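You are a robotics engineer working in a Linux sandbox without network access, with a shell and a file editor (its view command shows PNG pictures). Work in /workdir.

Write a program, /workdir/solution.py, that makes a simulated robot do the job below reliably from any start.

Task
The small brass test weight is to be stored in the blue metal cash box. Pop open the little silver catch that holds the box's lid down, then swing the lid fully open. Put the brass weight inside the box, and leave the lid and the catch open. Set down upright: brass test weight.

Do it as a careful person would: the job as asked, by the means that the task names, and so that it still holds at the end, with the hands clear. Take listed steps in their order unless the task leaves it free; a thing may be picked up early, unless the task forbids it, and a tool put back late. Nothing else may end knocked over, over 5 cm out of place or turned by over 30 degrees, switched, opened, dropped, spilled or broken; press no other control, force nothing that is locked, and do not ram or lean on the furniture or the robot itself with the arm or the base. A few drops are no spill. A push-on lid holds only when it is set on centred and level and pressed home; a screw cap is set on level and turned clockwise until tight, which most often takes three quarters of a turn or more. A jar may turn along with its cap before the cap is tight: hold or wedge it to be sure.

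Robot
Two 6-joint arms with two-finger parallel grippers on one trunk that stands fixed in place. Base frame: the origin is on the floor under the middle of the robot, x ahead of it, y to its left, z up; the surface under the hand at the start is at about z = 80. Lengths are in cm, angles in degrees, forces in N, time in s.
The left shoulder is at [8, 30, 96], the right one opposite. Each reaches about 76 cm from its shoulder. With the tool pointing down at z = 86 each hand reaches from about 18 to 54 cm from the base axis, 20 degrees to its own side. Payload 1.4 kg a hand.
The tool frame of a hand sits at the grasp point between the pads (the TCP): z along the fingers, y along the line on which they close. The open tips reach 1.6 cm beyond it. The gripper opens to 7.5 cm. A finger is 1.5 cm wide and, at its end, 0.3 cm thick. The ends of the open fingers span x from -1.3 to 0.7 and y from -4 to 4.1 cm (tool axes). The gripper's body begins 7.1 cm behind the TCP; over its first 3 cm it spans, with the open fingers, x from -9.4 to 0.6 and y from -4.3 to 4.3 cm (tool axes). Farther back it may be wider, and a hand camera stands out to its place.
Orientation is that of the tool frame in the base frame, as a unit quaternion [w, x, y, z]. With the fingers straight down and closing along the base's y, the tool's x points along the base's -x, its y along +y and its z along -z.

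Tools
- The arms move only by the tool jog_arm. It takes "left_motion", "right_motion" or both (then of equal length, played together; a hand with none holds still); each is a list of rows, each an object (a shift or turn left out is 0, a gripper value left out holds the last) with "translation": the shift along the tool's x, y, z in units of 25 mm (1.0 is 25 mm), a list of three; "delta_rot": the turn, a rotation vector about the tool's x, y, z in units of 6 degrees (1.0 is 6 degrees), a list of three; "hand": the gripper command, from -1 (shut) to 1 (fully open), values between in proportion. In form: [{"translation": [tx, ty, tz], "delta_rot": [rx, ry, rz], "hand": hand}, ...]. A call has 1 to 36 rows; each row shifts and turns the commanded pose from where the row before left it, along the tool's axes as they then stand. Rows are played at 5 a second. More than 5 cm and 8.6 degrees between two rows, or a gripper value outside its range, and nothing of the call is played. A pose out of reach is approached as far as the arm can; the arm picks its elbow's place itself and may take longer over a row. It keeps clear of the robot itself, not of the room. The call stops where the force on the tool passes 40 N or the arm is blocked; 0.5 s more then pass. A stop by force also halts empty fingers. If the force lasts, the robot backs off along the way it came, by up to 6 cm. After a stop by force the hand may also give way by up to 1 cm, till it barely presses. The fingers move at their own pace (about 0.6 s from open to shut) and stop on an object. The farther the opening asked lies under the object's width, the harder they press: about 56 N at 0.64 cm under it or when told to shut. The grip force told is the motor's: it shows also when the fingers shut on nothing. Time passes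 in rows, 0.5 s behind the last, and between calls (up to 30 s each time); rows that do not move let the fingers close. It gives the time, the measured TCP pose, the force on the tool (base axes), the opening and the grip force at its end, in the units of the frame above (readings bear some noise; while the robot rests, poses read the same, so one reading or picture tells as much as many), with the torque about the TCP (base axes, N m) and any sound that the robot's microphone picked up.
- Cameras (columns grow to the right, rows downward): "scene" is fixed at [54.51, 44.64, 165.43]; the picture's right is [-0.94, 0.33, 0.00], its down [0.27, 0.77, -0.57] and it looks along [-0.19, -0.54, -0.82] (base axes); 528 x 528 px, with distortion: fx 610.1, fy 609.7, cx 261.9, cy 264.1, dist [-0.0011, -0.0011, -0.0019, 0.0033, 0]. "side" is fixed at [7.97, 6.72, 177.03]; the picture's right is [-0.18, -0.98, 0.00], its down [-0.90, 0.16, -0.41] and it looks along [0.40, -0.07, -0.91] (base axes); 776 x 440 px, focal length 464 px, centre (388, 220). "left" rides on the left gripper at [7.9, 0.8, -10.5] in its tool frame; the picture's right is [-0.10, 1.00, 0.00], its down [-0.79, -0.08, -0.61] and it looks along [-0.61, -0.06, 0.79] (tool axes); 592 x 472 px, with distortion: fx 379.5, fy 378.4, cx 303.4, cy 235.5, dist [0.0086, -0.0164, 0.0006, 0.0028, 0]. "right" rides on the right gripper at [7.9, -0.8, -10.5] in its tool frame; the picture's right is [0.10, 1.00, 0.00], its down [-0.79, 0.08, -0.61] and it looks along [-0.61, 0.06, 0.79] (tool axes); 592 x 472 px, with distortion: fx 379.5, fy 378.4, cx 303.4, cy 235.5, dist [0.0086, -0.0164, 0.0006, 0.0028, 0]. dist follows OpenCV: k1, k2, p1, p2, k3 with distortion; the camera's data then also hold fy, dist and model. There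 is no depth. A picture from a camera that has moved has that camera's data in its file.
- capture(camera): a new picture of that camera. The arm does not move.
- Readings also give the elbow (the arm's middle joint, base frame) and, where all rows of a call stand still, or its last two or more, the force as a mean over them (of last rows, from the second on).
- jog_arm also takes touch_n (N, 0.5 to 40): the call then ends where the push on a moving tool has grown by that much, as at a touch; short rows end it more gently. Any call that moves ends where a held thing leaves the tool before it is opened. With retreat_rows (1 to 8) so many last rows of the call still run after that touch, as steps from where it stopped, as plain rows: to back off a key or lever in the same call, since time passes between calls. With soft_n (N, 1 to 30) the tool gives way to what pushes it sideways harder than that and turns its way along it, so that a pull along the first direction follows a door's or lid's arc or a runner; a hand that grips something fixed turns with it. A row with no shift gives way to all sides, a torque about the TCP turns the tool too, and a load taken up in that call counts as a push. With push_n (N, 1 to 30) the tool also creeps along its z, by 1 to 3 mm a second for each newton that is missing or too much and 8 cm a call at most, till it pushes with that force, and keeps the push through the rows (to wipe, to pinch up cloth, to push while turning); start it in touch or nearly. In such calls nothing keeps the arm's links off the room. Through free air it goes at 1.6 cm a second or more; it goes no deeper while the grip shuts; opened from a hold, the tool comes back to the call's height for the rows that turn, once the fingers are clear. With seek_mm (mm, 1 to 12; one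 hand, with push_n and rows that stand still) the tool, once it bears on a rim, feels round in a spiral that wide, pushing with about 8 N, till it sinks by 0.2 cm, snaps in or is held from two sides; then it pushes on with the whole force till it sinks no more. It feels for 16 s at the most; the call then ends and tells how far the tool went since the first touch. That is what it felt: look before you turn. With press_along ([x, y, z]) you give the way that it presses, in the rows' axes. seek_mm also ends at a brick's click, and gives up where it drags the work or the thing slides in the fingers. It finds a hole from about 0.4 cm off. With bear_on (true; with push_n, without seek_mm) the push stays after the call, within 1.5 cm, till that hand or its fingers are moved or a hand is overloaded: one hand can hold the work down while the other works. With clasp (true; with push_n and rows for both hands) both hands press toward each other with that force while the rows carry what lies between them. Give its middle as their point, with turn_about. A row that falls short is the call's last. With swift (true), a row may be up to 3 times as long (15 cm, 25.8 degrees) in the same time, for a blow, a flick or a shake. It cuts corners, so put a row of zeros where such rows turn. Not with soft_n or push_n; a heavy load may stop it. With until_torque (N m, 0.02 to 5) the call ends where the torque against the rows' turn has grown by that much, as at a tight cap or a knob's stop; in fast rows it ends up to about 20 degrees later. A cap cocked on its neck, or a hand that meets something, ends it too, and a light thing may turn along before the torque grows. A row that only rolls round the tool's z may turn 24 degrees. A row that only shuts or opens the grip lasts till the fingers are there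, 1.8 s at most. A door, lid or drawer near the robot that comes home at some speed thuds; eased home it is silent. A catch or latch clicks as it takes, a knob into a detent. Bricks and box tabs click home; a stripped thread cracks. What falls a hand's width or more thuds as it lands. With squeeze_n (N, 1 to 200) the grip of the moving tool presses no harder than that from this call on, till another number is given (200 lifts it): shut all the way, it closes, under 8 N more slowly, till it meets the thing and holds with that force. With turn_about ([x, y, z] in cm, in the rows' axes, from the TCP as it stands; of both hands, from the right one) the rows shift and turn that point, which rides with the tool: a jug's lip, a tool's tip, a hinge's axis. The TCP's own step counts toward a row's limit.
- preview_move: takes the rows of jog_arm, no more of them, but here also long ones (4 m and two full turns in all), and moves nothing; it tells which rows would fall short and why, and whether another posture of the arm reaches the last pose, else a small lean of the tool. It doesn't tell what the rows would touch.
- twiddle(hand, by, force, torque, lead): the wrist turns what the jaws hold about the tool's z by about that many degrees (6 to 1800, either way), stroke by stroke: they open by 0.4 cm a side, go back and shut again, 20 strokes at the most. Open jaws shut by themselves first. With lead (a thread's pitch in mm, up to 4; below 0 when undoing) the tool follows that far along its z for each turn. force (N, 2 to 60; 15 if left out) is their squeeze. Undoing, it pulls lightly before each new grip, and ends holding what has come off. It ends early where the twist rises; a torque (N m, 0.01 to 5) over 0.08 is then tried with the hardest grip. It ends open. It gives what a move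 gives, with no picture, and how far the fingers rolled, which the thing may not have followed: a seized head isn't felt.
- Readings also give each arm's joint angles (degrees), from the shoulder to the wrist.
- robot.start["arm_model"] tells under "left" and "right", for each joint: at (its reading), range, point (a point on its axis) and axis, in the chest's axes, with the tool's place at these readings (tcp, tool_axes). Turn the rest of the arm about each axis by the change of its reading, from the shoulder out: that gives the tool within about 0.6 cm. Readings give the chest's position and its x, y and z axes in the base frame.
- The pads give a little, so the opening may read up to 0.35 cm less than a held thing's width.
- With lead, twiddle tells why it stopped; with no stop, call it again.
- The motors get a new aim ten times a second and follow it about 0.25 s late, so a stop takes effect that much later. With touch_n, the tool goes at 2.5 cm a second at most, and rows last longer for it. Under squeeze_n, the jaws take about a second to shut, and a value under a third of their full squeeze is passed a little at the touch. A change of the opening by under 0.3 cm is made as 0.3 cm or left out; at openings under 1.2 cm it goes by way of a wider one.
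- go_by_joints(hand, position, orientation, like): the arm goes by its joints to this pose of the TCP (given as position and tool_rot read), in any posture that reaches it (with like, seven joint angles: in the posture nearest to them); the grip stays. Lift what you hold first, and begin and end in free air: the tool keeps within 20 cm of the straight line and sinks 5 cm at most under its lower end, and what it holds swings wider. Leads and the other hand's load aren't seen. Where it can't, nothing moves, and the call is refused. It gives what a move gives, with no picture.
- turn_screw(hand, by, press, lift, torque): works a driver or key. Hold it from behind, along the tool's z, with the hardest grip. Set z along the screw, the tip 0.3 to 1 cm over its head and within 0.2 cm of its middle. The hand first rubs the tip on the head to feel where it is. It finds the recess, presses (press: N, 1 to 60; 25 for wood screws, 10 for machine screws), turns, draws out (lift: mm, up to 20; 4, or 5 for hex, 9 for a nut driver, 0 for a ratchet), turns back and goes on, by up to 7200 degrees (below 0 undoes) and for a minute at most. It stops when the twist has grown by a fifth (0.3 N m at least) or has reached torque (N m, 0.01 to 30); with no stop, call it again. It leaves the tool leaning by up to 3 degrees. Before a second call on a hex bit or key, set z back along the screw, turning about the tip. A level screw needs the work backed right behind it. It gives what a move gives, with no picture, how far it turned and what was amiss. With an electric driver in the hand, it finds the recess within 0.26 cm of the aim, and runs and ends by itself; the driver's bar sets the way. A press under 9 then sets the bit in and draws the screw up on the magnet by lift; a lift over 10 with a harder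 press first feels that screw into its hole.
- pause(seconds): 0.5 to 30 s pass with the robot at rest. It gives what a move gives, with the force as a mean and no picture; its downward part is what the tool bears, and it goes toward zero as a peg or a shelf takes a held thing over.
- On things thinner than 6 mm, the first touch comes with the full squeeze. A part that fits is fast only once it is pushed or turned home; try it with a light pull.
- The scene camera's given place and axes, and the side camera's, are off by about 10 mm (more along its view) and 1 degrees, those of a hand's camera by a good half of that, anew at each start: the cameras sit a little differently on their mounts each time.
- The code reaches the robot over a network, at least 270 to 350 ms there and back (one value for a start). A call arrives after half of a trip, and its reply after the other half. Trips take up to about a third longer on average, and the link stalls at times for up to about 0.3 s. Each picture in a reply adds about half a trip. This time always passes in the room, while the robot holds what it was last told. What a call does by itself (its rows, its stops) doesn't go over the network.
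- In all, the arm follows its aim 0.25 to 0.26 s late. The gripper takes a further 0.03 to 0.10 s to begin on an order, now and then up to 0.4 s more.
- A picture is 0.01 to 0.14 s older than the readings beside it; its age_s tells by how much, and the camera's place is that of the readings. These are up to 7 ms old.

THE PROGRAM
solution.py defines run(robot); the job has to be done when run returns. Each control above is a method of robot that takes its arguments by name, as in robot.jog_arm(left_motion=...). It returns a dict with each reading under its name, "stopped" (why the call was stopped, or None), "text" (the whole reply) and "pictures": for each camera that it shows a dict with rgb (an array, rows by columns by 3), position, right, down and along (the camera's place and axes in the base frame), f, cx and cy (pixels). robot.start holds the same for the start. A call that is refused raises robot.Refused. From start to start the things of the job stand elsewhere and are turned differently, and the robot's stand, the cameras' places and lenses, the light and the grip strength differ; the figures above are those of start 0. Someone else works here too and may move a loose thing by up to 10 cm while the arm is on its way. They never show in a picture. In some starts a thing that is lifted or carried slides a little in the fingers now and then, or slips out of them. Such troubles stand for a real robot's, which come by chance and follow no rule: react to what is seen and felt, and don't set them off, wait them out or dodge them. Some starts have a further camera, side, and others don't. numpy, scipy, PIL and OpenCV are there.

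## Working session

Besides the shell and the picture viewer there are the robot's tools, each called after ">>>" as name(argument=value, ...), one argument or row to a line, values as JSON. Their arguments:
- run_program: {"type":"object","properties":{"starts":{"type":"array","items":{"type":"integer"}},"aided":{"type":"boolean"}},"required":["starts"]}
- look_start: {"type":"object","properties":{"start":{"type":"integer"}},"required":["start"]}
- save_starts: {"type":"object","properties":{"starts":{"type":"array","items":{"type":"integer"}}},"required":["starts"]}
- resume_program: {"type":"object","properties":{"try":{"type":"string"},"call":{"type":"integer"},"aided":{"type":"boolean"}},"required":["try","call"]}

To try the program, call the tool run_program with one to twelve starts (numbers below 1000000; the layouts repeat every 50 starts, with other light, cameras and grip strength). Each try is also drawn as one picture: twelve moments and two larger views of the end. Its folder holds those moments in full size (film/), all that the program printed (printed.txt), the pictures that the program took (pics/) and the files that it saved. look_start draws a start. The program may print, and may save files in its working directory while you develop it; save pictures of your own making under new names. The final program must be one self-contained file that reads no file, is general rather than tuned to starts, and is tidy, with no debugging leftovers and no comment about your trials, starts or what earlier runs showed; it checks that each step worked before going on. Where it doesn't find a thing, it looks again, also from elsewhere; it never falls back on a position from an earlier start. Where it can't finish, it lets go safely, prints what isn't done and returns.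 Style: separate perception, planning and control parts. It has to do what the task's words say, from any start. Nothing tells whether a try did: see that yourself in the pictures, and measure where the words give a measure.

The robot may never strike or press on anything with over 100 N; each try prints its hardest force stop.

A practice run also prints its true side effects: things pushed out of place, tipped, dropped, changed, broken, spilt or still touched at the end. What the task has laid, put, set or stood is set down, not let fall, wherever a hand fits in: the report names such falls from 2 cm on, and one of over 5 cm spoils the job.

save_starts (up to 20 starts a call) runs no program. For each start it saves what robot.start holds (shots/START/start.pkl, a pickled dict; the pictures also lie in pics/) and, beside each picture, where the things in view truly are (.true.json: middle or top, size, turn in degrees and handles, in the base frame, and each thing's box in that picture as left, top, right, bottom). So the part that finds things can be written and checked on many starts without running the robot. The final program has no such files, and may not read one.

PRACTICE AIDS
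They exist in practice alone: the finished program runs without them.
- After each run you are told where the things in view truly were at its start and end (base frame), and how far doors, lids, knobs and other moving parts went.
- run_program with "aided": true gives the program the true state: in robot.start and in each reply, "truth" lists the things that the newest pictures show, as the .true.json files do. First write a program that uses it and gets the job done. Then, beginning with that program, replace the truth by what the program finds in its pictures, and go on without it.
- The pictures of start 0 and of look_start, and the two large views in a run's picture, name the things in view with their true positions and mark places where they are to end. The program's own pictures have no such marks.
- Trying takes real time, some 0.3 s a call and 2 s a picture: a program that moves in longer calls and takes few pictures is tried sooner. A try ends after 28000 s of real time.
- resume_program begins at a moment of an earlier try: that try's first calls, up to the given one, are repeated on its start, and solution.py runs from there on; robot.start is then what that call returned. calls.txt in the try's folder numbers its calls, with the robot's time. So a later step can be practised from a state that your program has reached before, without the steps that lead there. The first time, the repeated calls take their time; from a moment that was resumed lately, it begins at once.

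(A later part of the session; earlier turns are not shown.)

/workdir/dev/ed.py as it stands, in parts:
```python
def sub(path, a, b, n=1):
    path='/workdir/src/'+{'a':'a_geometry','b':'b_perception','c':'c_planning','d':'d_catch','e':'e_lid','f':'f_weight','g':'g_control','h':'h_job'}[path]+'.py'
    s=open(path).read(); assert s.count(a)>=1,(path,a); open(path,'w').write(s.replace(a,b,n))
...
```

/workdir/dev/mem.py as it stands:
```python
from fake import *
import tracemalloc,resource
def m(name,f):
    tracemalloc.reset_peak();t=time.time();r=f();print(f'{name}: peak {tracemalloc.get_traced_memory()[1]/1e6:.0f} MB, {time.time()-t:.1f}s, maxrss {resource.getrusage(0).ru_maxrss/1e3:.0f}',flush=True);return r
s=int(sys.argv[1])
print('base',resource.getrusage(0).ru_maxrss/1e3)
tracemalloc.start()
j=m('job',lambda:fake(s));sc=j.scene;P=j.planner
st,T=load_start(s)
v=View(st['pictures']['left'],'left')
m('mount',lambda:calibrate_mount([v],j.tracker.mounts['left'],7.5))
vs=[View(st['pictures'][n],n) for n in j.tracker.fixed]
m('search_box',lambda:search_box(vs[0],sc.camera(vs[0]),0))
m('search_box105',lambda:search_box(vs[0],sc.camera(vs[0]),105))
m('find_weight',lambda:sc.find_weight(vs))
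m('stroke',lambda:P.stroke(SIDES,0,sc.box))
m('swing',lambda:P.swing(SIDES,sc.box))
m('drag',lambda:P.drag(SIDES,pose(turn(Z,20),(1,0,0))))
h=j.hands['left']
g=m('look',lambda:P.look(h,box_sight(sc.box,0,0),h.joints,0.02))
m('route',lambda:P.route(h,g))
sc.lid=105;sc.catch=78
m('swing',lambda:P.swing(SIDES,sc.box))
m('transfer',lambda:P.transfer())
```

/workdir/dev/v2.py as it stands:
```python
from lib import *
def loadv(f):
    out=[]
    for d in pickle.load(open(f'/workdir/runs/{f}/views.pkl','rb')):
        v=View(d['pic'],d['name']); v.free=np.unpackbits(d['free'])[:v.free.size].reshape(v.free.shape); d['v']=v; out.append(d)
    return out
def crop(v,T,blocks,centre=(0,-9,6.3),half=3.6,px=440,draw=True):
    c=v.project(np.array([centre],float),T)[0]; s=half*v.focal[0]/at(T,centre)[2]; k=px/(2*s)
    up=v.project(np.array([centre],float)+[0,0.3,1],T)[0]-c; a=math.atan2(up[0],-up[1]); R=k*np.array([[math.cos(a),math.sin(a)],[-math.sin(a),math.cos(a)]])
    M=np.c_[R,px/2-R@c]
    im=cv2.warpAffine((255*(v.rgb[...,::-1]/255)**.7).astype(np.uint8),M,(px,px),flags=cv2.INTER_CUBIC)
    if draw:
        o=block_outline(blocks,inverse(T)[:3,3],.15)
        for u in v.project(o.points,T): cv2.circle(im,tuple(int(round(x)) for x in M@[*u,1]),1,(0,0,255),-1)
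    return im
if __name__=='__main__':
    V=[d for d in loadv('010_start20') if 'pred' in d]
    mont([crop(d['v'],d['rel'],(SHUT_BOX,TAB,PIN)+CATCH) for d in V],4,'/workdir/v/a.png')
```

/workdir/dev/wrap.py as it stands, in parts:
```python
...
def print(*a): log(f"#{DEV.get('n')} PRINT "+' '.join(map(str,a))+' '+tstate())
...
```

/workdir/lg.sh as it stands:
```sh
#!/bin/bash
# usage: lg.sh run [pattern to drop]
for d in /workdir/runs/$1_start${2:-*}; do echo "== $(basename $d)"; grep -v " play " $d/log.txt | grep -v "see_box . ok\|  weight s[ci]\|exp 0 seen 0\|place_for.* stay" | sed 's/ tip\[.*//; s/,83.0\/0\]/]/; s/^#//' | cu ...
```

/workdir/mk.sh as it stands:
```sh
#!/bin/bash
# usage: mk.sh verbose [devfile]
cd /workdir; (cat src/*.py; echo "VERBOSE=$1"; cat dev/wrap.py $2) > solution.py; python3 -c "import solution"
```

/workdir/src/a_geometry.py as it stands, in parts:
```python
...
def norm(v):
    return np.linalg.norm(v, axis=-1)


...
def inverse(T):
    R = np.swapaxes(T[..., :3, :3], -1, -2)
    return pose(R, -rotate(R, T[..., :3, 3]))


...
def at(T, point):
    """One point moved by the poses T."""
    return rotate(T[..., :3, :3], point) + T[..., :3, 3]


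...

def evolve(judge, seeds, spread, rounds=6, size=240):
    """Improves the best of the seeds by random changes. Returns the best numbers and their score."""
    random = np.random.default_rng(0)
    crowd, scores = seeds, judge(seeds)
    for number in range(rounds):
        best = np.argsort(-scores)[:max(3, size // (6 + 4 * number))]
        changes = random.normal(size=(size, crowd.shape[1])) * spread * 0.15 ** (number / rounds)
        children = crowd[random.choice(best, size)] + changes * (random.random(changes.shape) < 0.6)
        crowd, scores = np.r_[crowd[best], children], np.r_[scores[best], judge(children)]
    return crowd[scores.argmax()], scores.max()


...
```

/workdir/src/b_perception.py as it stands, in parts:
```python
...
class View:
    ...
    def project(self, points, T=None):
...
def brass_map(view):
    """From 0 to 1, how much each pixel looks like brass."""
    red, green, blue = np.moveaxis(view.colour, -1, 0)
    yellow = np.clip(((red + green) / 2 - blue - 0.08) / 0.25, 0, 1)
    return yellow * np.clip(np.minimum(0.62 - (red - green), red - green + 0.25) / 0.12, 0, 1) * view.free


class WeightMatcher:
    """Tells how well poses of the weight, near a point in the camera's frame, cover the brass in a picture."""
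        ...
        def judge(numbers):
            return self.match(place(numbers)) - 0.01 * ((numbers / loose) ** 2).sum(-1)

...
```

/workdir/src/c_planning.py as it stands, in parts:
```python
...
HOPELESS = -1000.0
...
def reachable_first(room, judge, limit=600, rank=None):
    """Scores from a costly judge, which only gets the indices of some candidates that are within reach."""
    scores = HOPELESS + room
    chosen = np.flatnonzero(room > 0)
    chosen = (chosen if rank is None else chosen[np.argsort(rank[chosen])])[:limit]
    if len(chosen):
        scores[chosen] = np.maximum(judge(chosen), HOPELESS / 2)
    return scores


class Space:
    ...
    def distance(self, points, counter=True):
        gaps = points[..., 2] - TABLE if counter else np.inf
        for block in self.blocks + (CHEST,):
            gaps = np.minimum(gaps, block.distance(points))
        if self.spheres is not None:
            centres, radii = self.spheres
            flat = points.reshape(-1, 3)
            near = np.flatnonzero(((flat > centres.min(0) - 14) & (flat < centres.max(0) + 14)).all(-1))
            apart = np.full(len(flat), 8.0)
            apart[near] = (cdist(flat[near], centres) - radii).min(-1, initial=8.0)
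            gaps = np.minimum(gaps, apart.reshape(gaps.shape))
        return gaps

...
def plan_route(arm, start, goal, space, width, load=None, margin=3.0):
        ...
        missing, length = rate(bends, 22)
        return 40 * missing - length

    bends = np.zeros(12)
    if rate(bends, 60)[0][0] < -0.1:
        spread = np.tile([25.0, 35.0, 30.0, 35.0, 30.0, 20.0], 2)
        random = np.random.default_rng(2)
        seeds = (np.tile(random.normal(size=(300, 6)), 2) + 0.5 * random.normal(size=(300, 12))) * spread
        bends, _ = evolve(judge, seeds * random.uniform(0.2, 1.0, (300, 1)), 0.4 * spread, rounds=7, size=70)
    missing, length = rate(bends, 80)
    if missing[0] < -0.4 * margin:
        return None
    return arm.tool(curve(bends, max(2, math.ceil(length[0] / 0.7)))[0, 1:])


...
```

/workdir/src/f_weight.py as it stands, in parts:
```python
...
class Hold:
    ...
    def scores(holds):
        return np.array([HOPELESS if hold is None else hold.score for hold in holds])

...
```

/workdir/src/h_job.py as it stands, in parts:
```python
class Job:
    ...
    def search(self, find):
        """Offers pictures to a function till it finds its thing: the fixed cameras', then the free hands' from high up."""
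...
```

```bash
cd /workdir/dev; cat ed.py; cat > p1.py <<'EOF'
from ed import *
sub('a','''def evolve(judge,''','''def in_batches(function, items, size):
    """The function's results for all items, got a few at a time to save memory."""
    return np.concatenate([function(part) for part in np.array_split(items, len(items) // size + 1)])


def evolve(judge,''')
sub('c','''        scores[chosen] = np.maximum(judge(chosen), HOPELESS / 2)''','''        scores[chosen] = np.maximum(in_batches(judge, chosen, 50), HOPELESS / 2)''')
sub('c','''            apart[near] = (cdist(flat[near], centres) - radii).min(-1, initial=8.0)''','''            apart[near] = in_batches(lambda part: (cdist(part, centres) - radii).min(-1, initial=8.0), flat[near], 2000)''')
sub('c','''        bends, _ = evolve(judge, seeds * random.uniform(0.2, 1.0, (300, 1)), 0.4 * spread, rounds=7, size=70)''','''        bends, _ = evolve(lambda crowd: in_batches(judge, crowd, 20), seeds * random.uniform(0.2, 1.0, (300, 1)),
                          0.4 * spread, rounds=7, size=70)''')
EOF
python3 p1.py; python3 mem.py 30
```

```text
def sub(path, a, b, n=1):
    path='/workdir/src/'+{'a':'a_geometry','b':'b_perception','c':'c_planning','d':'d_catch','e':'e_lid','f':'f_weight','g':'g_control','h':'h_job'}[path]+'.py'
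    s=open(path).read(); assert s.count(a)>=1,(path,a); open(path,'w').write(s.replace(a,b,n))
def between(path, a, b, new):
    path='/workdir/src/'+{'a':'a_geometry','b':'b_perception','c':'c_planning','d':'d_catch','e':'e_lid','f':'f_weight','g':'g_control','h':'h_job'}[path]+'.py'
    s=open(path).read(); i=s.index(a); j=s.index(b,i+1); open(path,'w').write(s[:i]+new+s[j:])
base 84.204
job: peak 24 MB, 0.9s, maxrss 108
mount: peak 117 MB, 0.3s, maxrss 217
search_box: peak 53 MB, 1.6s, maxrss 217
search_box105: peak 66 MB, 3.0s, maxrss 217
find_weight: peak 39 MB, 0.2s, maxrss 217
stroke: peak 43 MB, 6.8s, maxrss 217
swing: peak 65 MB, 4.0s, maxrss 217
drag: peak 85 MB, 2.2s, maxrss 217
look: peak 43 MB, 0.3s, maxrss 217
route: peak 26 MB, 0.0s, maxrss 217
swing: peak 228 MB, 4.8s, maxrss 319
transfer: peak 86 MB, 5.5s, maxrss 319
```

```bash
cd /workdir; grep -h "PRINT" runs/024_start*/log.txt | cut -c1-150; ./lg.sh 024 86; ./lg.sh 024 27
```

```text
#150 PRINT The weight stands in the open box. T[c80.0 l105.0 b46.4,-2.0,-100.0 w43.1,-1.6,83.3/0]
#150 PRINT The weight stands in the open box. T[c79.8 l105.0 b56.0,-9.7,153.0 w51.2,-8.2,83.3/0]
#175 PRINT The weight stands in the open box. T[c79.5 l105.0 b47.6,-16.6,163.0 w55.1,-18.5,83.3/0]
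#153 PRINT The weight stands in the open box. T[c80.0 l105.0 b60.4,-11.4,157.0 w57.3,-10.2,83.3/0]
#239 PRINT The weight stands in the open box. T[c80.0 l105.0 b50.0,-20.0,118.0 w50.6,-21.7,83.3/0]
#152 PRINT The weight stands in the open box. T[c80.0 l105.0 b43.9,-11.5,-68.0 w44.0,-12.3,83.3/0]
#235 PRINT The weight stands in the open box. T[c80.0 l105.0 b54.9,-5.0,7.0 w49.5,-5.8,83.3/0]
#232 PRINT The weight stands in the open box. T[c80.0 l105.0 b48.6,-7.1,27.0 w47.5,-10.3,83.3/0]
#157 PRINT The weight stands in the open box. T[c80.0 l105.0 b54.0,-12.7,-132.0 w55.0,-10.7,83.3/0]
#151 PRINT A step failed: the weight is not where it was. T[c80.0 l105.0 b50.5,4.7,-60.0 w53.8,-1.7,83.3/0]
#162 PRINT The weight stands in the open box. T[c80.0 l105.0 b50.5,4.7,-60.0 w53.8,-1.7,83.3/0]
#329 PRINT The weight stands in the open box. T[c80.0 l105.0 b61.0,0.4,45.0 w57.0,-3.9,83.3/0]
== 024_start86
10 find_box True [61.79 -1.02 52.09] lid0.0 edge39.3 home[0.0,0] T[c0.0 l-0.0 b62.4,-0.8,52.0 w53.8,34.0]
39 read_catch exp 43 seen 48 (1.9) asp1.0 -> 48 T[c47.5 l-0.0 b62.8,-0.6,53.0 w53.8,34.0]
39 push_catch right -3.6 35-40
64 read_catch exp 80 seen 54 (18.3) asp2.0 -> 54 T[c54.1 l-0.0 b62.8,-0.6,53.0 w53.8,34.0]
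64 push_catch right -1.9 80-80
66 see_box r BAD s0.47 c0.29 d0.61 sur0.6 box[62.42 -0.76 52.97] lid0.0
68 see_box r BAD s0.33 c0.27 d0.76 sur0.8 box[62.42 -0.76 52.97] lid0.0
92 read_catch exp 64 seen 80 (15.4) asp2.0 -> 80 T[c80.0 l-0.0 b62.8,-0.6,53.0 w53.8,34.0]
92 push_catch right -2.2 80-80
92 place_for_lid ([-0.7, 2.5], -9) right
112 swing right w0.0 legs1 -0.1 T[c80.0 l-0.0 b60.9,0.4,44.0 w53.8,34.0]
117 find_box True [60.7   0.32 44.41] lid0.0 edge39.3 home[1.9,8] T[c80.0 l-0.0 b60.9,0.4,44.0 w53.8,34.0]
119 drag_box home[1.9,8] T[c80.0 l-0.0 b60.9,0.4,44.0 w53.8,34.0]
124 see_box r BAD s0.42 c0.30 d0.65 sur0.5 box[60.72  0.38 44.25] lid0.0
154 swing right w0.0 legs2 -1.5 T[c80.0 l105.0 b61.0,0.4,45.0 w53.8,34.0]
156 open_lid 105.0 home[1.8,7] T[c80.0 l105.0 b61.0,0.4,45.0 w53.8,34.0]
159 find_box True [60.76  0.39 44.67] lid105.0 edge39.3 home[1.8,7] T[c80.0 l105.0 b61.0,0.4,45.0 w53.8,34.0]
167  weight left 0.95 [54.08 33.76 83.53] up1
169  weight left 0.95 [53.88 33.52 82.97] up1
182 pick_up l p18 -0.5 [53.18 34.44] w3.85 strain[-0.03 -2.35 -0.76 -1.15  2.52 -0.36] T[c80.0 l105.0 b61.0,0.4,45.0 w52.8,32.2,89.5/1]
183  load 0.97 shift[-0.13 -0.04 -0.21] turn[-0.   -4.98  0.  ] T[c80.0 l105.0 b61.0,0.4,45.0 w52.8,32.2,89.5/1]
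188  load 0.95 shift[-0.24 -0.09 -0.05] turn[-0.   -3.71  0.  ] T[c80.0 l105.0 b61.0,0.4,45.0 w45.1,16.4,90.0/1]
204  weight left 0.98 [45.12 14.22 83.41] up1
204 put_down l p18 -0.0 [45.29 14.39] T[c80.0 l105.0 b61.0,0.4,45.0 w44.9,14.3]
208  weight right 0.93 [48.2   8.72 82.48] up1
210  weight right 0.97 [47.87  8.41 82.48] up1
210 pick_up r p-30 -0.1 [45.12 14.22] w7.5 strain[0. 0. 0. 0. 0. 0.] T[c80.0 l105.0 b61.0,0.4,45.0 w47.5,9.0]
213  weight right 0.92 [47.77  8.33 82.42] up1
215  weight right 0.98 [47.66  8.28 82.65] up1
225 pick_up r p42 -1.3 [47.87  8.41] w3.84 strain[-0.05 -1.79 -0.94 -1.23  4.12  0.09] T[c80.0 l105.0 b61.0,0.4,45.0 w43.5,10.6,90.2/1]
226  load 0.93 shift[ 0.14 -0.01 -0.04] turn[ 0.    0.93 -0.  ] T[c80.0 l105.0 b61.0,0.4,45.0 w43.5,10.6,90.2/1]
231  load 0.94 shift[ 0.17 -0.01 -0.03] turn[-0.    0.24 -0.  ] T[c80.0 l105.0 b61.0,0.4,45.0 w51.5,-26.0,90.6/1]
249  weight right 0.91 [ 51.21 -21.76  82.41] up1
249 put_down r p42 -0.3 [ 51.29 -21.78] T[c80.0 l105.0 b61.0,0.4,45.0 w51.4,-21.4]
252  weight right 0.91 [ 51.33 -21.59  82.58] up1
254  weight right 0.94 [ 51.41 -21.77  82.42] up1
263 pick_up r p36 -0.5 [ 51.21 -21.76] w3.86 strain[ 0.09 -1.73 -0.41 -0.34 -4.07  0.04] T[c80.0 l105.0 b61.0,0.4,45.0 w51.0,-25.2,90.1/0]
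264  load 0.93 shift[ 0.22  0.02 -0.41] turn[-0.   -1.06 -0.  ] T[c80.0 l105.0 b61.0,0.4,45.0 w51.0,-25.2,90.1/0]
267  load 0.93 shift[ 0.2   0.03 -0.42] turn[-0.   -3.03 -0.  ] T[c80.0 l105.0 b61.0,0.4,45.0 w50.5,-25.2,90.9/0]
287  weight right 0.92 [ 51.46 -21.8   82.58] up1
287 put_down r p36 -0.1 [ 51.29 -21.78] T[c80.0 l105.0 b61.0,0.4,45.0 w51.4,-21.4]
290  weight right 0.91 [ 51.9  -21.44  82.59] up1
292  weight right 0.92 [ 51.87 -21.34  82.57] up1
300 pick_up r p-30 -1.6 [ 51.46 -21.8 ] w3.84 strain[ 0.13 -1.35 -1.2  -1.4  -0.83 -0.12] T[c80.0 l105.0 b61.0,0.4,45.0 w48.9,-23.7,90.1/0]
301  load 0.94 shift[-0.15 -0.   -0.19] turn[-0.    1.14 -0.  ] T[c80.0 l105.0 b61.0,0.4,45.0 w48.9,-23.7,90.1/0]
307  load 0.89 shift[-0.2  -0.01 -0.16] turn[0.   1.68 0.  ] T[c80.0 l105.0 b61.0,0.4,45.0 w56.4,-4.3,93.9/0]
326  weight right 0.91 [57.34 -4.27 82.57] up1
326 put_down r p-30 -1.6 [57.15 -4.35] T[c80.0 l105.0 b61.0,0.4,45.0 w57.0,-3.9,83.3/0]
329 find_box True [61.06  0.26 44.74] lid105.0 edge39.3 home[1.9,7] T[c80.0 l105.0 b61.0,0.4,45.0 w57.0,-3.9,83.3/0]
329 PRINT The weight stands in the open box. T[c80.0 l105.0 b61.0,0.4,45.0 w57.0,-3.9,83.3/0]
END calls 329 t633.8 cpu165 real1011 T[c80.0 l105.0 b61.0,0.4,45.0 w57.0,-3.9,83.3/0]
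== 024_start27
10 find_box True [ 49.61 -21.14 117.99] lid0.0 edge29.1 home[0.0,-0] T[c0.0 l-0.0 b50.3,-20.1,118.0 w36.7,20.3]
36 read_catch exp 24 seen 12 (2.5) asp1.0 -> 14 T[c14.8 l-0.0 b50.3,-20.1,118.0 w36.7,20.3]
36 push_catch right -4.8 16-40
58 read_catch exp 45 seen 48 (1.6) asp1.0 -> 46 T[c45.0 l-0.0 b50.3,-20.1,118.0 w36.7,20.3]
58 push_catch right -0.9 40-40
83 read_catch exp 72 seen 74 (2.0) asp0.9 -> 74 T[c73.0 l-0.0 b50.3,-20.1,118.0 w36.7,20.3]
83 push_catch right -3.4 72-75
96 read_catch exp 75 seen 72 (2.4) asp0.9 -> 72 T[c73.0 l-0.0 b50.3,-20.1,118.0 w36.7,20.3]
96 push_catch right -1.5 75-75
124 read_catch exp 80 seen 80 (0.8) asp1.0 -> 80 T[c80.0 l-0.0 b50.3,-20.1,118.0 w36.7,20.3]
124 push_catch right -2.0 72-80
154 swing left w0.8 legs1 -0.1 T[c80.0 l105.0 b50.0,-20.0,118.0 w36.7,20.3]
156 open_lid 105.0 home[0.3,-0] T[c80.0 l105.0 b50.0,-20.0,118.0 w36.7,20.3]
159 find_box True [ 49.76 -19.99 117.54] lid105.0 edge29.1 home[0.2,1] T[c80.0 l105.0 b50.0,-20.0,118.0 w36.7,20.3]
164  weight left 0.90 [36.2  19.98 82.55] up1
166  weight left 0.97 [36.23 20.16 82.43] up1
175 pick_up l p36 -0.3 [35.47 21.  ] w3.83 strain[ 0.04 -0.93 -0.77 -0.55 -4.06  0.1 ] T[c80.0 l105.0 b50.0,-20.0,118.0 w35.8,24.2,89.9/0]
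176  load 0.97 shift[-0.08 -0.   -0.02] turn[-0.  1.  0.] T[c80.0 l105.0 b50.0,-20.0,118.0 w35.8,24.2,89.9/0]
179  load 0.95 shift[-0.16  0.01  0.01] turn[-0.   -0.59 -0.  ] T[c80.0 l105.0 b50.0,-20.0,118.0 w38.1,6.4,90.6/1]
198  weight left 0.94 [35.17  2.87 82.55] up1
198 put_down l p36 -0.1 [35.11  3.01] T[c80.0 l105.0 b50.0,-20.0,118.0 w35.8,3.1]
202  weight right 0.96 [35.48  2.69 82.32] up1
204  weight right 0.92 [35.45  2.71 82.38] up1
212 pick_up r p18 -0.5 [35.17  2.87] w3.83 strain[ 0.16 -1.79 -1.02  0.14  3.   -0.  ] T[c80.0 l105.0 b50.0,-20.0,118.0 w33.9,4.2,89.9/1]
213  load 0.95 shift[-0.59  0.07 -0.26] turn[ 0.   -5.13 -0.  ] T[c80.0 l105.0 b50.0,-20.0,118.0 w33.9,4.2,89.9/1]
217  load 0.93 shift[-0.63  0.05 -0.18] turn[-0.   -4.23  0.  ] T[c80.0 l105.0 b50.0,-20.0,118.0 w50.3,-21.5,94.3/7]
236  weight right 0.91 [ 50.32 -21.71  82.82] up1
236 put_down r p18 -0.5 [ 50.24 -21.99] T[c80.0 l105.0 b50.0,-20.0,118.0 w50.6,-21.7,83.3/0]
239 find_box True [ 49.76 -20.03 117.49] lid105.0 edge29.1 home[0.3,1] T[c80.0 l105.0 b50.0,-20.0,118.0 w50.6,-21.7,83.3/0]
239 PRINT The weight stands in the open box. T[c80.0 l105.0 b50.0,-20.0,118.0 w50.6,-21.7,83.3/0]
END calls 239 t456.1 cpu136 real773 T[c80.0 l105.0 b50.0,-20.0,118.0 w50.6,-21.7,83.3/0]
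```

```bash
cd /workdir; grep -H "PRINT A step\|heard" runs/01[3-6]_start*/log.txt runs/024_start*/log.txt | sed 's/runs\///; s/\/log.txt//' | cut -c1-190; ./lg.sh 024 37
```

```text
013_start0:#180 PRINT A step failed: the weight has moved. T[c80.0 l105.0 b47.3,-3.5,-87.0 w54.5,14.6,83.0/0]
013_start16:#107 PRINT A step failed: the fingers have missed their hold on the box. T[c80.0 l-0.0 b56.9,-10.8,34.0 w46.2,19.0,83.0/0]
013_start16:#217 PRINT A step failed: there is no way to move the weight. T[c80.0 l105.0 b55.7,-8.5,35.0 w63.5,-3.6,83.3/0]
013_start4:#132 PRINT A step failed: the lid has stayed shut. T[c80.0 l105.0 b63.4,5.9,13.0 w54.6,33.2,83.0/0]
013_start4:#148 PRINT A step failed: the box is not as expected. T[c80.0 l105.0 b59.6,12.1,-15.0 w54.6,33.2,83.0/0]
013_start4:#164 PRINT A step failed: the box is not as expected. T[c80.0 l105.0 b59.6,12.1,-15.0 w54.6,33.2,83.0/0]
013_start4:#180 PRINT A step failed: the box is not as expected. T[c80.0 l105.0 b59.6,12.1,-15.0 w54.6,33.2,83.0/0]
013_start4:#196 PRINT A step failed: the box is not as expected. T[c80.0 l105.0 b59.6,12.1,-15.0 w54.6,33.2,83.0/0]
013_start4:#212 PRINT A step failed: the box is not as expected. T[c80.0 l105.0 b59.4,12.6,-17.0 w54.6,33.2,83.0/0]
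013_start4:#228 PRINT A step failed: the box is not as expected. T[c80.0 l105.0 b59.4,12.6,-17.0 w54.6,33.2,83.0/0]
013_start4:#244 PRINT A step failed: the box is not as expected. T[c80.0 l105.0 b59.4,12.6,-17.0 w54.6,33.2,83.0/0]
013_start4:#260 PRINT A step failed: the box is not as expected. T[c80.0 l105.0 b59.4,12.6,-17.0 w54.6,33.2,83.0/0]
013_start4:#276 PRINT A step failed: the box is not as expected. T[c80.0 l105.0 b59.3,12.8,-18.0 w54.6,33.2,83.0/0]
013_start4:#296 PRINT A step failed: the box has moved. T[c80.0 l105.0 b59.3,12.8,-18.0 w54.6,33.2,83.0/0]
013_start4:#312 PRINT A step failed: the box is not as expected. T[c80.0 l105.0 b59.2,13.2,-19.0 w54.6,33.2,83.0/0]
013_start9:#136 PRINT A step failed: the weight has moved. T[c80.0 l105.0 b51.5,-13.5,110.0 w41.3,17.8,83.0/0]
015_start10:#30 PRINT A step failed: the right arm was stopped: stopped in row 7 (right hand): the held thing left the tool; the commanded pose is now the measured one. T[c0.0 l-0.0 b54.8,-2
015_start10:#112 PRINT A step failed: the catch does not follow. T[c42.9 l-0.0 b54.6,-19.5,62.0 w43.7,28.1,83.0/0]
015_start10:#128 PRINT A step failed: the box has moved. T[c42.9 l-0.0 b54.6,-19.5,62.0 w43.7,28.1,83.0/0]
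015_start12:#240 PRINT A step failed: the weight is not where it was. T[c80.0 l105.0 b50.5,-4.7,58.0 w50.3,21.8,83.0/0]
015_start12:#261 PRINT A step failed: the right arm was stopped: stopped in row 4 (right hand): the held thing left the tool; the commanded pose is now the measured one. T[c80.0 l105.0 b50.5
016_start22:#106 PRINT A step failed: the box has moved. T[c80.0 l-0.0 b62.9,-11.7,172.0 w48.8,16.2,83.0/0]
016_start24:    heard: thud
016_start24:#117 PRINT A step failed: the left arm was stopped: stopped in row 12 (left hand): the held thing left the tool; the commanded pose is now the measured one. T[c79.0 l105.0 b60.4,
016_start24:#178 PRINT A step failed: the right arm was stopped: stopped in row 24 (right hand): the arm was blocked; the commanded pose is now the measured one. T[c79.3 l96.4 b60.3,-11.6,15
016_start36:#58 PRINT A step failed: the catch does not follow. T[c7.6 l-0.0 b62.4,-0.8,52.0 w53.8,34.0,83.0/0]
016_start36:#134 PRINT A step failed: the catch does not follow. T[c18.8 l-0.0 b62.4,-0.8,52.0 w53.8,34.0,83.0/0]
024_start37:#151 PRINT A step failed: the weight is not where it was. T[c80.0 l105.0 b50.5,4.7,-60.0 w53.8,-1.7,83.3/0]
== 024_start37
10 find_box True [ 49.41   6.67 -61.6 ] lid0.0 edge34.4 home[0.0,0] T[c0.0 l-0.0 b49.4,5.4,-62.0 w55.5,23.5]
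40 read_catch exp 53 seen 52 (11.4) asp2.0 -> 52 T[c52.2 l-0.0 b49.8,4.7,-60.0 w55.5,23.5]
40 push_catch left -1.6 40-40
69 read_catch exp 77 seen 80 (12.9) asp2.0 -> 80 T[c80.0 l-0.0 b49.8,4.7,-60.0 w55.5,23.5]
69 push_catch left -0.9 80-80
101 swing left w0.0 legs2 -0.4 T[c80.0 l105.0 b50.3,4.7,-59.0 w55.5,23.5]
103 open_lid 105.0 home[1.0,-3] T[c80.0 l105.0 b50.3,4.7,-59.0 w55.5,23.5]
106 find_box True [ 50.23   4.68 -59.33] lid105.0 edge34.4 home[1.1,-3] T[c80.0 l105.0 b50.3,4.7,-59.0 w55.5,23.5]
111  weight left 0.94 [55.31 22.72 82.56] up1
113  weight left 0.94 [55.35 23.09 82.89] up1
125 pick_up l p-48 -1.4 [55.86 23.33] w3.81 strain[-0.04 -2.14 -0.69 -1.15 -2.61 -0.13] T[c80.0 l105.0 b50.5,4.7,-60.0 w54.0,28.1,89.9/0]
126  load 0.95 shift[-0.17 -0.   -0.16] turn[ 0.   -2.12  0.  ] T[c80.0 l105.0 b50.5,4.7,-60.0 w54.0,28.1,89.9/0]
131  load 0.94 shift[-0.06 -0.04 -0.37] turn[ 0.   -1.29  0.  ] T[c80.0 l105.0 b50.5,4.7,-60.0 w53.0,-0.9,93.3/10]
149  weight left 0.83 [56.97 -8.25 83.6 ] up1
151  weight left 0.00 None
151 PRINT A step failed: the weight is not where it was. T[c80.0 l105.0 b50.5,4.7,-60.0 w53.8,-1.7,83.3/0]
155 find_box True [ 50.46   4.73 -60.61] lid105.0 edge34.4 home[1.2,-1] T[c80.0 l105.0 b50.5,4.7,-60.0 w53.8,-1.7,83.3/0]
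158 find_box True [ 50.51   4.7  -60.3 ] lid105.0 edge34.4 home[1.3,-1] T[c80.0 l105.0 b50.5,4.7,-60.0 w53.8,-1.7,83.3/0]
160 open_lid 105.0 home[1.3,-1] T[c80.0 l105.0 b50.5,4.7,-60.0 w53.8,-1.7,83.3/0]
162 find_box True [ 50.55   4.72 -60.29] lid105.0 edge34.4 home[1.3,-1] T[c80.0 l105.0 b50.5,4.7,-60.0 w53.8,-1.7,83.3/0]
162 PRINT The weight stands in the open box. T[c80.0 l105.0 b50.5,4.7,-60.0 w53.8,-1.7,83.3/0]
END calls 162 t319.9 cpu129 real690 T[c80.0 l105.0 b50.5,4.7,-60.0 w53.8,-1.7,83.3/0]
```

```bash
cd /workdir; ./mk.sh 2
```

```text
(no output)
```

```bash
cd /workdir/dev; cat v6.py; python3 v6.py 024_start37 131 149 151 2>&1 | tail -3; grep "^#1[45][0-9]\|^#16" ../runs/024_start37/log.txt | cut -c1-220
```

```text
from v2 import *
f=sys.argv[1];ns=list(map(int,sys.argv[2:]));ims=[];L=[]
for d in loadv(f):
    if d['n'] in ns:
        T=d.get('rel'); lid=d.get('lid',0)
        ims.append(cv2.resize(show(d['v'],T,box_blocks(lid)+box_fittings(lid) if T is not None else ()),(592,472)));L.append(d['n'])
mont(ims,3 if len(ims)>4 else 2,'/workdir/v/a.png',labels=L)
#16 play l tip[  5.36 -12.9   10.73] lag[-0.19  0.32  0.43] w0.03 T[c0.0 l-0.0 b49.4,5.4,-62.0 w55.5,23.5,83.0/0]
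#140 play l tip[ 7.66 -0.54  1.98] lag[0.54 0.1  1.04] w3.81 T[c80.0 l105.0 b50.5,4.7,-60.0 w53.2,-1.4,83.9/0]
#141 play l tip[ 7.57 -0.62  1.62] lag[0.44 0.05 1.08] w3.81 T[c80.0 l105.0 b50.5,4.7,-60.0 w53.1,-1.3,83.6/0]
#142 play l tip[ 7.7  -0.57  1.43] lag[0.52 0.07 1.29] w3.81 T[c80.0 l105.0 b50.5,4.7,-60.0 w53.2,-1.4,83.4/1]
#143 play l tip[ 7.94 -0.43  1.45] lag[0.78 0.19 1.69] w3.81 T[c80.0 l105.0 b50.5,4.7,-60.0 w53.5,-1.5,83.4/1]
#144 play l tip[ 8.03 -0.37  1.47] lag[1.02 0.29 2.09] w3.81 T[c80.0 l105.0 b50.5,4.7,-60.0 w53.6,-1.6,83.4/2]
#145 play l tip[ 8.27 -0.32  1.5 ] lag[1.43 0.42 2.5 ] w3.81 T[c80.0 l105.0 b50.5,4.7,-60.0 w53.7,-1.7,83.4/2]
#146 play l tip[ 8.24 -0.52  1.46] lag[-0.02 -0.2  -0.03] w3.81 T[c80.0 l105.0 b50.5,4.7,-60.0 w53.7,-1.7,83.4/2]
#147 play l tip[ 8.22 -0.49  1.43] lag[-0.04 -0.16 -0.06] w7.51 T[c80.0 l105.0 b50.5,4.7,-60.0 w53.8,-1.7,83.3/0]
#148 play l tip[ 7.89 -0.44 11.66] lag[ 0.14 -0.03 -0.77] w7.51 T[c80.0 l105.0 b50.5,4.7,-60.0 w53.8,-1.7,83.3/0]
#149  weight left 0.83 [56.97 -8.25 83.6 ] up1
#150 play l tip[19.43 -6.87 13.38] lag[-0.18  0.33  0.69] w7.51 T[c80.0 l105.0 b50.5,4.7,-60.0 w53.8,-1.7,83.3/0]
#151  weight left 0.00 None
#151 PRINT A step failed: the weight is not where it was. T[c80.0 l105.0 b50.5,4.7,-60.0 w53.8,-1.7,83.3/0]
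#152 play l tip[19.32 -6.78 13.69] lag[-0.1   0.1   0.31] w7.51 T[c80.0 l105.0 b50.5,4.7,-60.0 w53.8,-1.7,83.3/0]
#153 play l tip[16.77 -9.31 16.16] lag[-0.    0.26 -0.75] w7.51 T[c80.0 l105.0 b50.5,4.7,-60.0 w53.8,-1.7,83.3/0]
#155 find_box True [ 50.46   4.73 -60.61] lid105.0 edge34.4 home[1.2,-1] T[c80.0 l105.0 b50.5,4.7,-60.0 w53.8,-1.7,83.3/0]
#156 play l tip[-43.23  -0.64  21.74] lag[ 0.23 -0.08  0.05] w7.51 T[c80.0 l105.0 b50.5,4.7,-60.0 w53.8,-1.7,83.3/0]
#158 find_box True [ 50.51   4.7  -60.3 ] lid105.0 edge34.4 home[1.3,-1] T[c80.0 l105.0 b50.5,4.7,-60.0 w53.8,-1.7,83.3/0]
#160  weight scene 0.79 [54.2  -1.3  83.02] up1
#160  weight side 0.90 [54.29 -2.08 83.01] up1
#160 open_lid 105.0 home[1.3,-1] T[c80.0 l105.0 b50.5,4.7,-60.0 w53.8,-1.7,83.3/0]
#162 find_box True [ 50.55   4.72 -60.29] lid105.0 edge34.4 home[1.3,-1] T[c80.0 l105.0 b50.5,4.7,-60.0 w53.8,-1.7,83.3/0]
#162 PRINT The weight stands in the open box. T[c80.0 l105.0 b50.5,4.7,-60.0 w53.8,-1.7,83.3/0]
```

View /workdir/v/a.png

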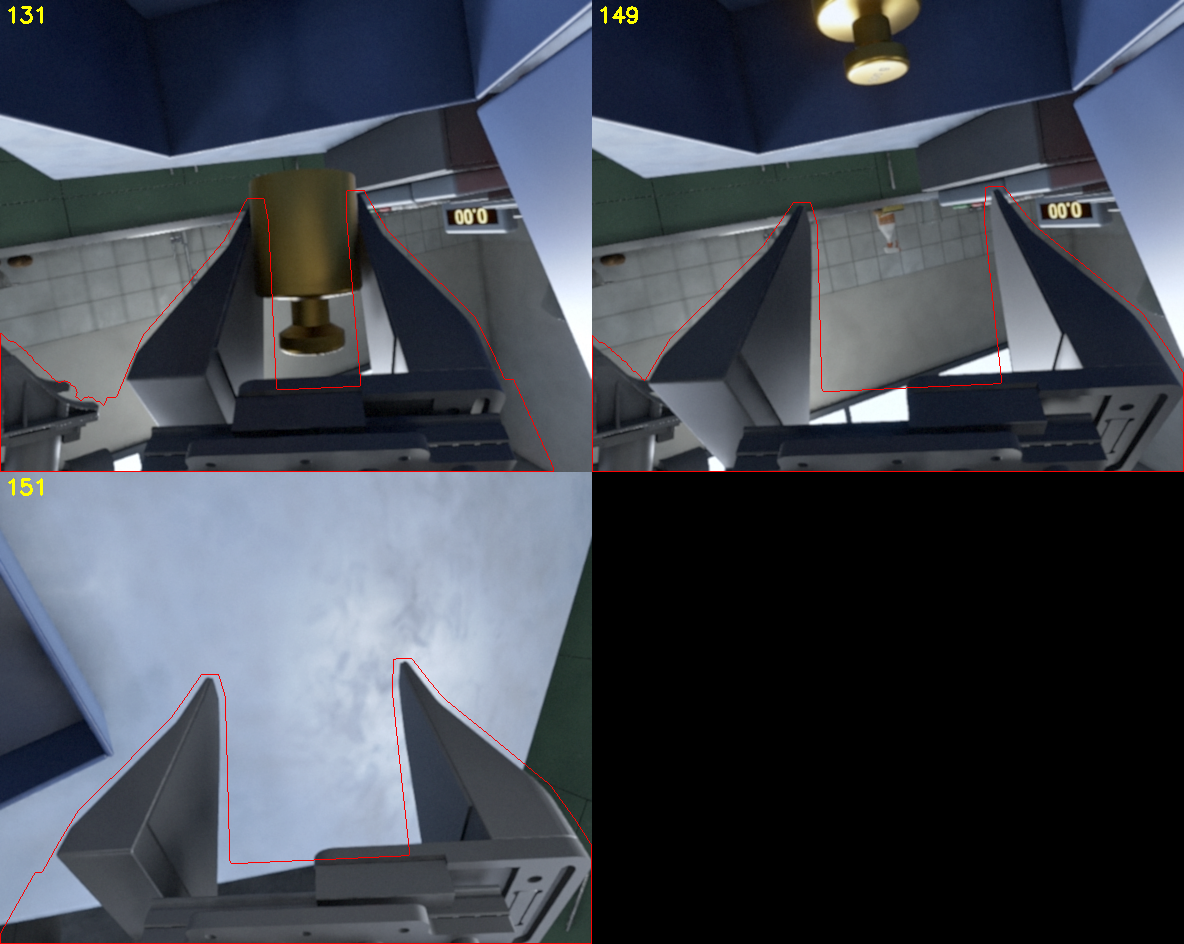

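```bash
cd /workdir/dev; cat v2.py | head -30; cat > c1.py <<'EOF'
from v2 import *
for f in sorted(glob.glob('/workdir/runs/01[456]_start*')+glob.glob('/workdir/runs/024_start*')):
    f=os.path.basename(f)
    if not os.path.exists(f'/workdir/runs/{f}/views.pkl'): continue
    for d in loadv(f):
        if d['kind']=='weight' and d['W'] is not None and d['match']>0.62 and 'brass test weight' in d['truth']:
            v=d['v'];t=np.array(d['truth']['brass test weight']['centre'])
            px=v.project(np.concatenate(WeightMatcher.PARTS),inverse(d['camera'])@d['W'])
            inn=((px>0)&(px<v.size)).all(-1).mean()
            e=norm((at(d['W'],(0,0,3.05))-t)[:2])
            b=(brass_map(v)>0.5);x0,y0=np.clip(px.min(0).astype(int)-5,0,None);x1,y1=px.max(0).astype(int)+5
            m=np.zeros_like(b);m[y0:y1,x0:x1]=1;b&=m
            touch=b[0].sum()+b[-1].sum()+b[:,0].sum()+b[:,-1].sum()
            if inn<1 or e>1.5 or touch: print(f,d['n'],d['name'],f"match {d['match']:.2f} in {inn:.2f} err {e:.1f} touch {touch}")
EOF
python3 c1.py
```

```text
from lib import *
def loadv(f):
    out=[]
    for d in pickle.load(open(f'/workdir/runs/{f}/views.pkl','rb')):
        v=View(d['pic'],d['name']); v.free=np.unpackbits(d['free'])[:v.free.size].reshape(v.free.shape); d['v']=v; out.append(d)
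    return out
def crop(v,T,blocks,centre=(0,-9,6.3),half=3.6,px=440,draw=True):
    c=v.project(np.array([centre],float),T)[0]; s=half*v.focal[0]/at(T,centre)[2]; k=px/(2*s)
    up=v.project(np.array([centre],float)+[0,0.3,1],T)[0]-c; a=math.atan2(up[0],-up[1]); R=k*np.array([[math.cos(a),math.sin(a)],[-math.sin(a),math.cos(a)]])
    M=np.c_[R,px/2-R@c]
    im=cv2.warpAffine((255*(v.rgb[...,::-1]/255)**.7).astype(np.uint8),M,(px,px),flags=cv2.INTER_CUBIC)
    if draw:
        o=block_outline(blocks,inverse(T)[:3,3],.15)
        for u in v.project(o.points,T): cv2.circle(im,tuple(int(round(x)) for x in M@[*u,1]),1,(0,0,255),-1)
    return im
if __name__=='__main__':
    V=[d for d in loadv('010_start20') if 'pred' in d]
    mont([crop(d['v'],d['rel'],(SHUT_BOX,TAB,PIN)+CATCH) for d in V],4,'/workdir/v/a.png')
014_start2 144 left match 0.92 in 0.88 err 0.5 touch 76
014_start26 154 right match 0.92 in 0.96 err 0.6 touch 43
014_start4 12 scene match 0.81 in 1.00 err 3.0 touch 0
014_start4 12 side match 0.87 in 1.00 err 2.1 touch 0
014_start4 150 left match 0.89 in 0.88 err 0.4 touch 71
014_start7 12 scene match 0.93 in 1.00 err 1.8 touch 0
014_start7 12 side match 0.88 in 1.00 err 1.6 touch 0
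015_start1 148 left match 0.90 in 0.94 err 1.0 touch 53
015_start10 12 scene match 0.89 in 1.00 err 2.2 touch 0
015_start10 12 side match 0.83 in 1.00 err 1.8 touch 0
015_start11 136 left match 0.93 in 0.91 err 1.3 touch 67
015_start12 195 right match 0.94 in 1.00 err 2.8 touch 0
015_start12 252 right match 0.78 in 0.87 err 1.8 touch 86
015_start12 254 right match 0.82 in 0.88 err 0.3 touch 158
015_start12 316 right match 0.63 in 0.38 err 4.8 touch 52
015_start15 146 left match 0.82 in 0.91 err 1.1 touch 70
015_start17 112 right match 0.94 in 1.00 err 1.8 touch 0
015_start17 145 right match 0.93 in 0.94 err 1.1 touch 65
015_start19 12 scene match 0.88 in 1.00 err 1.9 touch 0
015_start19 12 side match 0.86 in 1.00 err 1.6 touch 0
015_start19 114 left match 0.92 in 1.00 err 3.1 touch 0
015_start19 153 right match 0.93 in 0.92 err 0.4 touch 72
015_start3 185 left match 0.84 in 0.97 err 0.3 touch 0
015_start5 126 left match 0.91 in 0.92 err 0.6 touch 61
015_start8 98 right match 0.90 in 1.00 err 1.7 touch 0
015_start8 100 right match 0.90 in 1.00 err 1.7 touch 0
015_start8 132 right match 0.86 in 1.00 err 1.9 touch 0
016_start10 12 scene match 0.89 in 1.00 err 2.2 touch 0
016_start10 12 side match 0.83 in 1.00 err 2.0 touch 0
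016_start22 194 right match 0.93 in 0.97 err 0.9 touch 0
016_start24 100 left match 0.67 in 0.88 err 1.3 touch 77
016_start24 137 right match 0.91 in 0.94 err 2.2 touch 53
016_start24 139 right match 0.89 in 1.00 err 1.9 touch 0
016_start24 176 right match 0.83 in 1.00 err 1.8 touch 0
016_start24 190 scene match 0.79 in 1.00 err 1.6 touch 0
016_start29 12 side match 0.79 in 1.00 err 1.7 touch 0
016_start31 184 right match 0.94 in 1.00 err 2.0 touch 0
016_start31 186 right match 0.92 in 1.00 err 2.1 touch 0
016_start31 221 right match 0.93 in 0.84 err 0.7 touch 83
016_start33 220 left match 0.81 in 0.92 err 1.5 touch 52
016_start36 347 right match 0.90 in 0.92 err 1.1 touch 76
024_start21 147 left match 0.90 in 0.93 err 0.7 touch 26
024_start28 149 right match 0.92 in 0.94 err 0.8 touch 47
024_start32 113 left match 0.91 in 0.93 err 0.4 touch 97
024_start34 151 right match 0.94 in 0.70 err 0.8 touch 126
024_start35 154 right match 0.88 in 0.82 err 0.2 touch 104
024_start37 12 side match 0.87 in 1.00 err 1.7 touch 0
024_start37 149 left match 0.83 in 0.97 err 7.3 touch 75
024_start86 326 right match 0.91 in 0.92 err 0.5 touch 63
```

```bash
cd /workdir; ./lg.sh 015 12 | tail -32; grep -h " load " runs/01[456]_start*/log.txt runs/024*/log.txt | awk '{print}' | python3 -c "
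import sys,re
import numpy as np
L=[l for l in sys.stdin]
for l in L:
    m=re.search(r'load (\S+) shift\[(.*?)\] turn\[(.*?)\]',l)
    s=np.array(m[2].split(),float);t=np.array(m[3].split(),float)
    if np.linalg.norm(s)>0.75 or np.linalg.norm(t)>8 or float(m[1])<0.8: print(l.strip()[:170])
print(len(L))"
```

```text
195  weight right 0.94 [54.78 21.62 82.64] up1
195 pick_up r p-42 -2.6 [47.88 17.66] w7.48 strain[0. 0. 0. 0. 0. 0.] T[c80.0 l105.0 b50.5,-4.7,58.0 w52.0,21.8]
201  weight left 0.98 [53.2  21.9  82.88] up1
203  weight left 0.98 [53.19 21.86 82.82] up1
215 pick_up l p30 -0.3 [54.78 21.62] w3.88 strain[-0.12 -1.65 -1.11 -0.38 -3.72 -0.11] T[c80.0 l105.0 b50.5,-4.7,58.0 w51.4,24.9,89.9/1]
216  load 0.98 shift[-0.18 -0.07  0.05] turn[-0.   -1.97  0.  ] T[c80.0 l105.0 b50.5,-4.7,58.0 w51.4,24.9,90.0/0]
219  load 0.97 shift[-0.23 -0.08  0.06] turn[ 0.   -1.63  0.  ] T[c80.0 l105.0 b50.5,-4.7,58.0 w49.2,25.1,90.2/0]
236  weight left 0.98 [51.58 22.05 82.84] up1
236 put_down l p30 -0.1 [51.28 21.9 ] T[c80.0 l105.0 b50.5,-4.7,58.0 w50.3,21.8]
240  weight right 0.55 [56.68 25.51 82.46] up1
240 PRINT A step failed: the weight is not where it was. T[c80.0 l105.0 b50.5,-4.7,58.0 w50.3,21.8]
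244 find_box True [51.56 -4.85 58.65] lid105.0 edge45.3 home[0.6,23] T[c80.0 l105.0 b50.5,-4.7,58.0 w50.3,21.8]
247 find_box True [51.55 -4.91 58.62] lid105.0 edge45.3 home[0.6,23] T[c80.0 l105.0 b50.5,-4.7,58.0 w50.3,21.8]
249 open_lid 105.0 home[0.6,23] T[c80.0 l105.0 b50.5,-4.7,58.0 w50.3,21.8]
252  weight right 0.78 [52.08 22.26 82.63] up1
254  weight right 0.82 [50.61 21.89 83.35] up1
261 PRINT A step failed: the right arm was stopped: stopped in row 4 (right hand): the held thing left the tool; the commanded pose is now the measure
265 find_box True [51.56 -4.9  58.69] lid105.0 edge45.3 home[0.6,23] T[c80.0 l105.0 b50.5,-4.7,58.0 w49.3,20.8]
268 find_box True [51.54 -4.92 58.63] lid105.0 edge45.3 home[0.6,23] T[c80.0 l105.0 b50.5,-4.7,58.0 w49.3,20.8]
270 open_lid 105.0 home[0.6,23] T[c80.0 l105.0 b50.5,-4.7,58.0 w49.3,20.8]
273  weight right 0.90 [50.47 20.83 82.84] up1
275  weight right 0.87 [50.22 20.9  83.46] up1
290 pick_up r p-57K -2.7 [50.13 20.48] w2.35 strain[ 0.08 -3.   -0.82 -5.    1.75 -0.19] T[c80.0 l105.0 b50.5,-4.7,58.0 w44.1,18.4,89.3/1]
291  load 0.74 shift[-0.38  0.1  -0.22] turn[ 0.   -0.71 -0.  ] T[c80.0 l105.0 b50.5,-4.7,58.0 w44.1,18.4,89.3/1]
298  load 0.84 shift[-0.38  0.03 -0.12] turn[-0.    1.21  0.  ] T[c80.0 l105.0 b50.5,-4.7,58.0 w46.3,-11.2,93.3/4]
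316  weight right 0.63 [52.78 -4.04 81.66] up0
318  weight right 0.89 [50.87 -7.62 82.14] up0
318 put_down r p-57K -2.9 [50.41 -7.74] T[c80.0 l105.0 b50.5,-4.7,58.0 w49.4,-7.4,83.3/0]
321  weight right 0.88 [50.65 -7.23 82.68] up1
321 pick_up r p72 -4.2 [53.61 -6.28] w7.51 strain[0. 0. 0. 0. 0. 0.] T[c80.0 l105.0 b50.5,-4.7,58.0 w49.4,-7.4,83.3/0]
322 PRINT The weight stands in the open box. T[c80.0 l105.0 b50.5,-4.7,58.0 w49.4,-7.4,83.3/0]
END calls 322 t650.0 cpu169 real1007 T[c80.0 l105.0 b50.5,-4.7,58.0 w49.4,-7.4,83.3/0]
#119  load 0.92 shift[-0.98  0.01 -0.23] turn[-0.    1.65  0.  ] T[c80.0 l105.0 b52.3,-16.4,-37.0 w41.5,16.4,90.4/3]
#127  load 0.91 shift[0.27 0.01 0.98] turn[ 0.    0.24 -0.  ] T[c80.0 l105.0 b52.3,-16.4,-37.0 w56.3,-20.7,92.3/7]
#291  load 0.74 shift[-0.38  0.1  -0.22] turn[ 0.   -0.71 -0.  ] T[c80.0 l105.0 b50.5,-4.7,58.0 w44.1,18.4,89.3/1]
#171  load 0.93 shift[ 0.42 -0.04  0.75] turn[-0.   -4.53  0.  ] T[c80.0 l105.0 b47.3,-2.6,-88.0 w44.0,-3.2,92.6/8]
#116  load 0.76 shift[-0.8   0.06 -0.24] turn[-0.   -1.18  0.  ] T[c79.0 l105.0 b60.4,-11.4,157.0 w67.4,6.8,90.2/4]
#155  load 0.87 shift[ 0.62  0.07 -0.45] turn[-0.  -0.3 -0. ] T[c79.1 l105.0 b60.3,-11.4,157.0 w56.7,-8.3,88.2/3]
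#328  load 0.89 shift[0.66 0.01 0.66] turn[-0.    1.94 -0.  ] T[c80.0 l105.0 b60.6,0.4,43.0 w43.5,11.8,88.7/1]
#332  load 0.76 shift[0.65 0.02 0.66] turn[ 0.    1.59 -0.  ] T[c80.0 l105.0 b60.6,0.4,43.0 w55.4,-4.4,92.4/8]
#121  load 0.77 shift[-0.55  0.02 -0.29] turn[ 0.   -0.38 -0.  ] T[c80.0 l105.0 b60.4,-11.4,157.0 w66.8,6.4,89.9/1]
104
```

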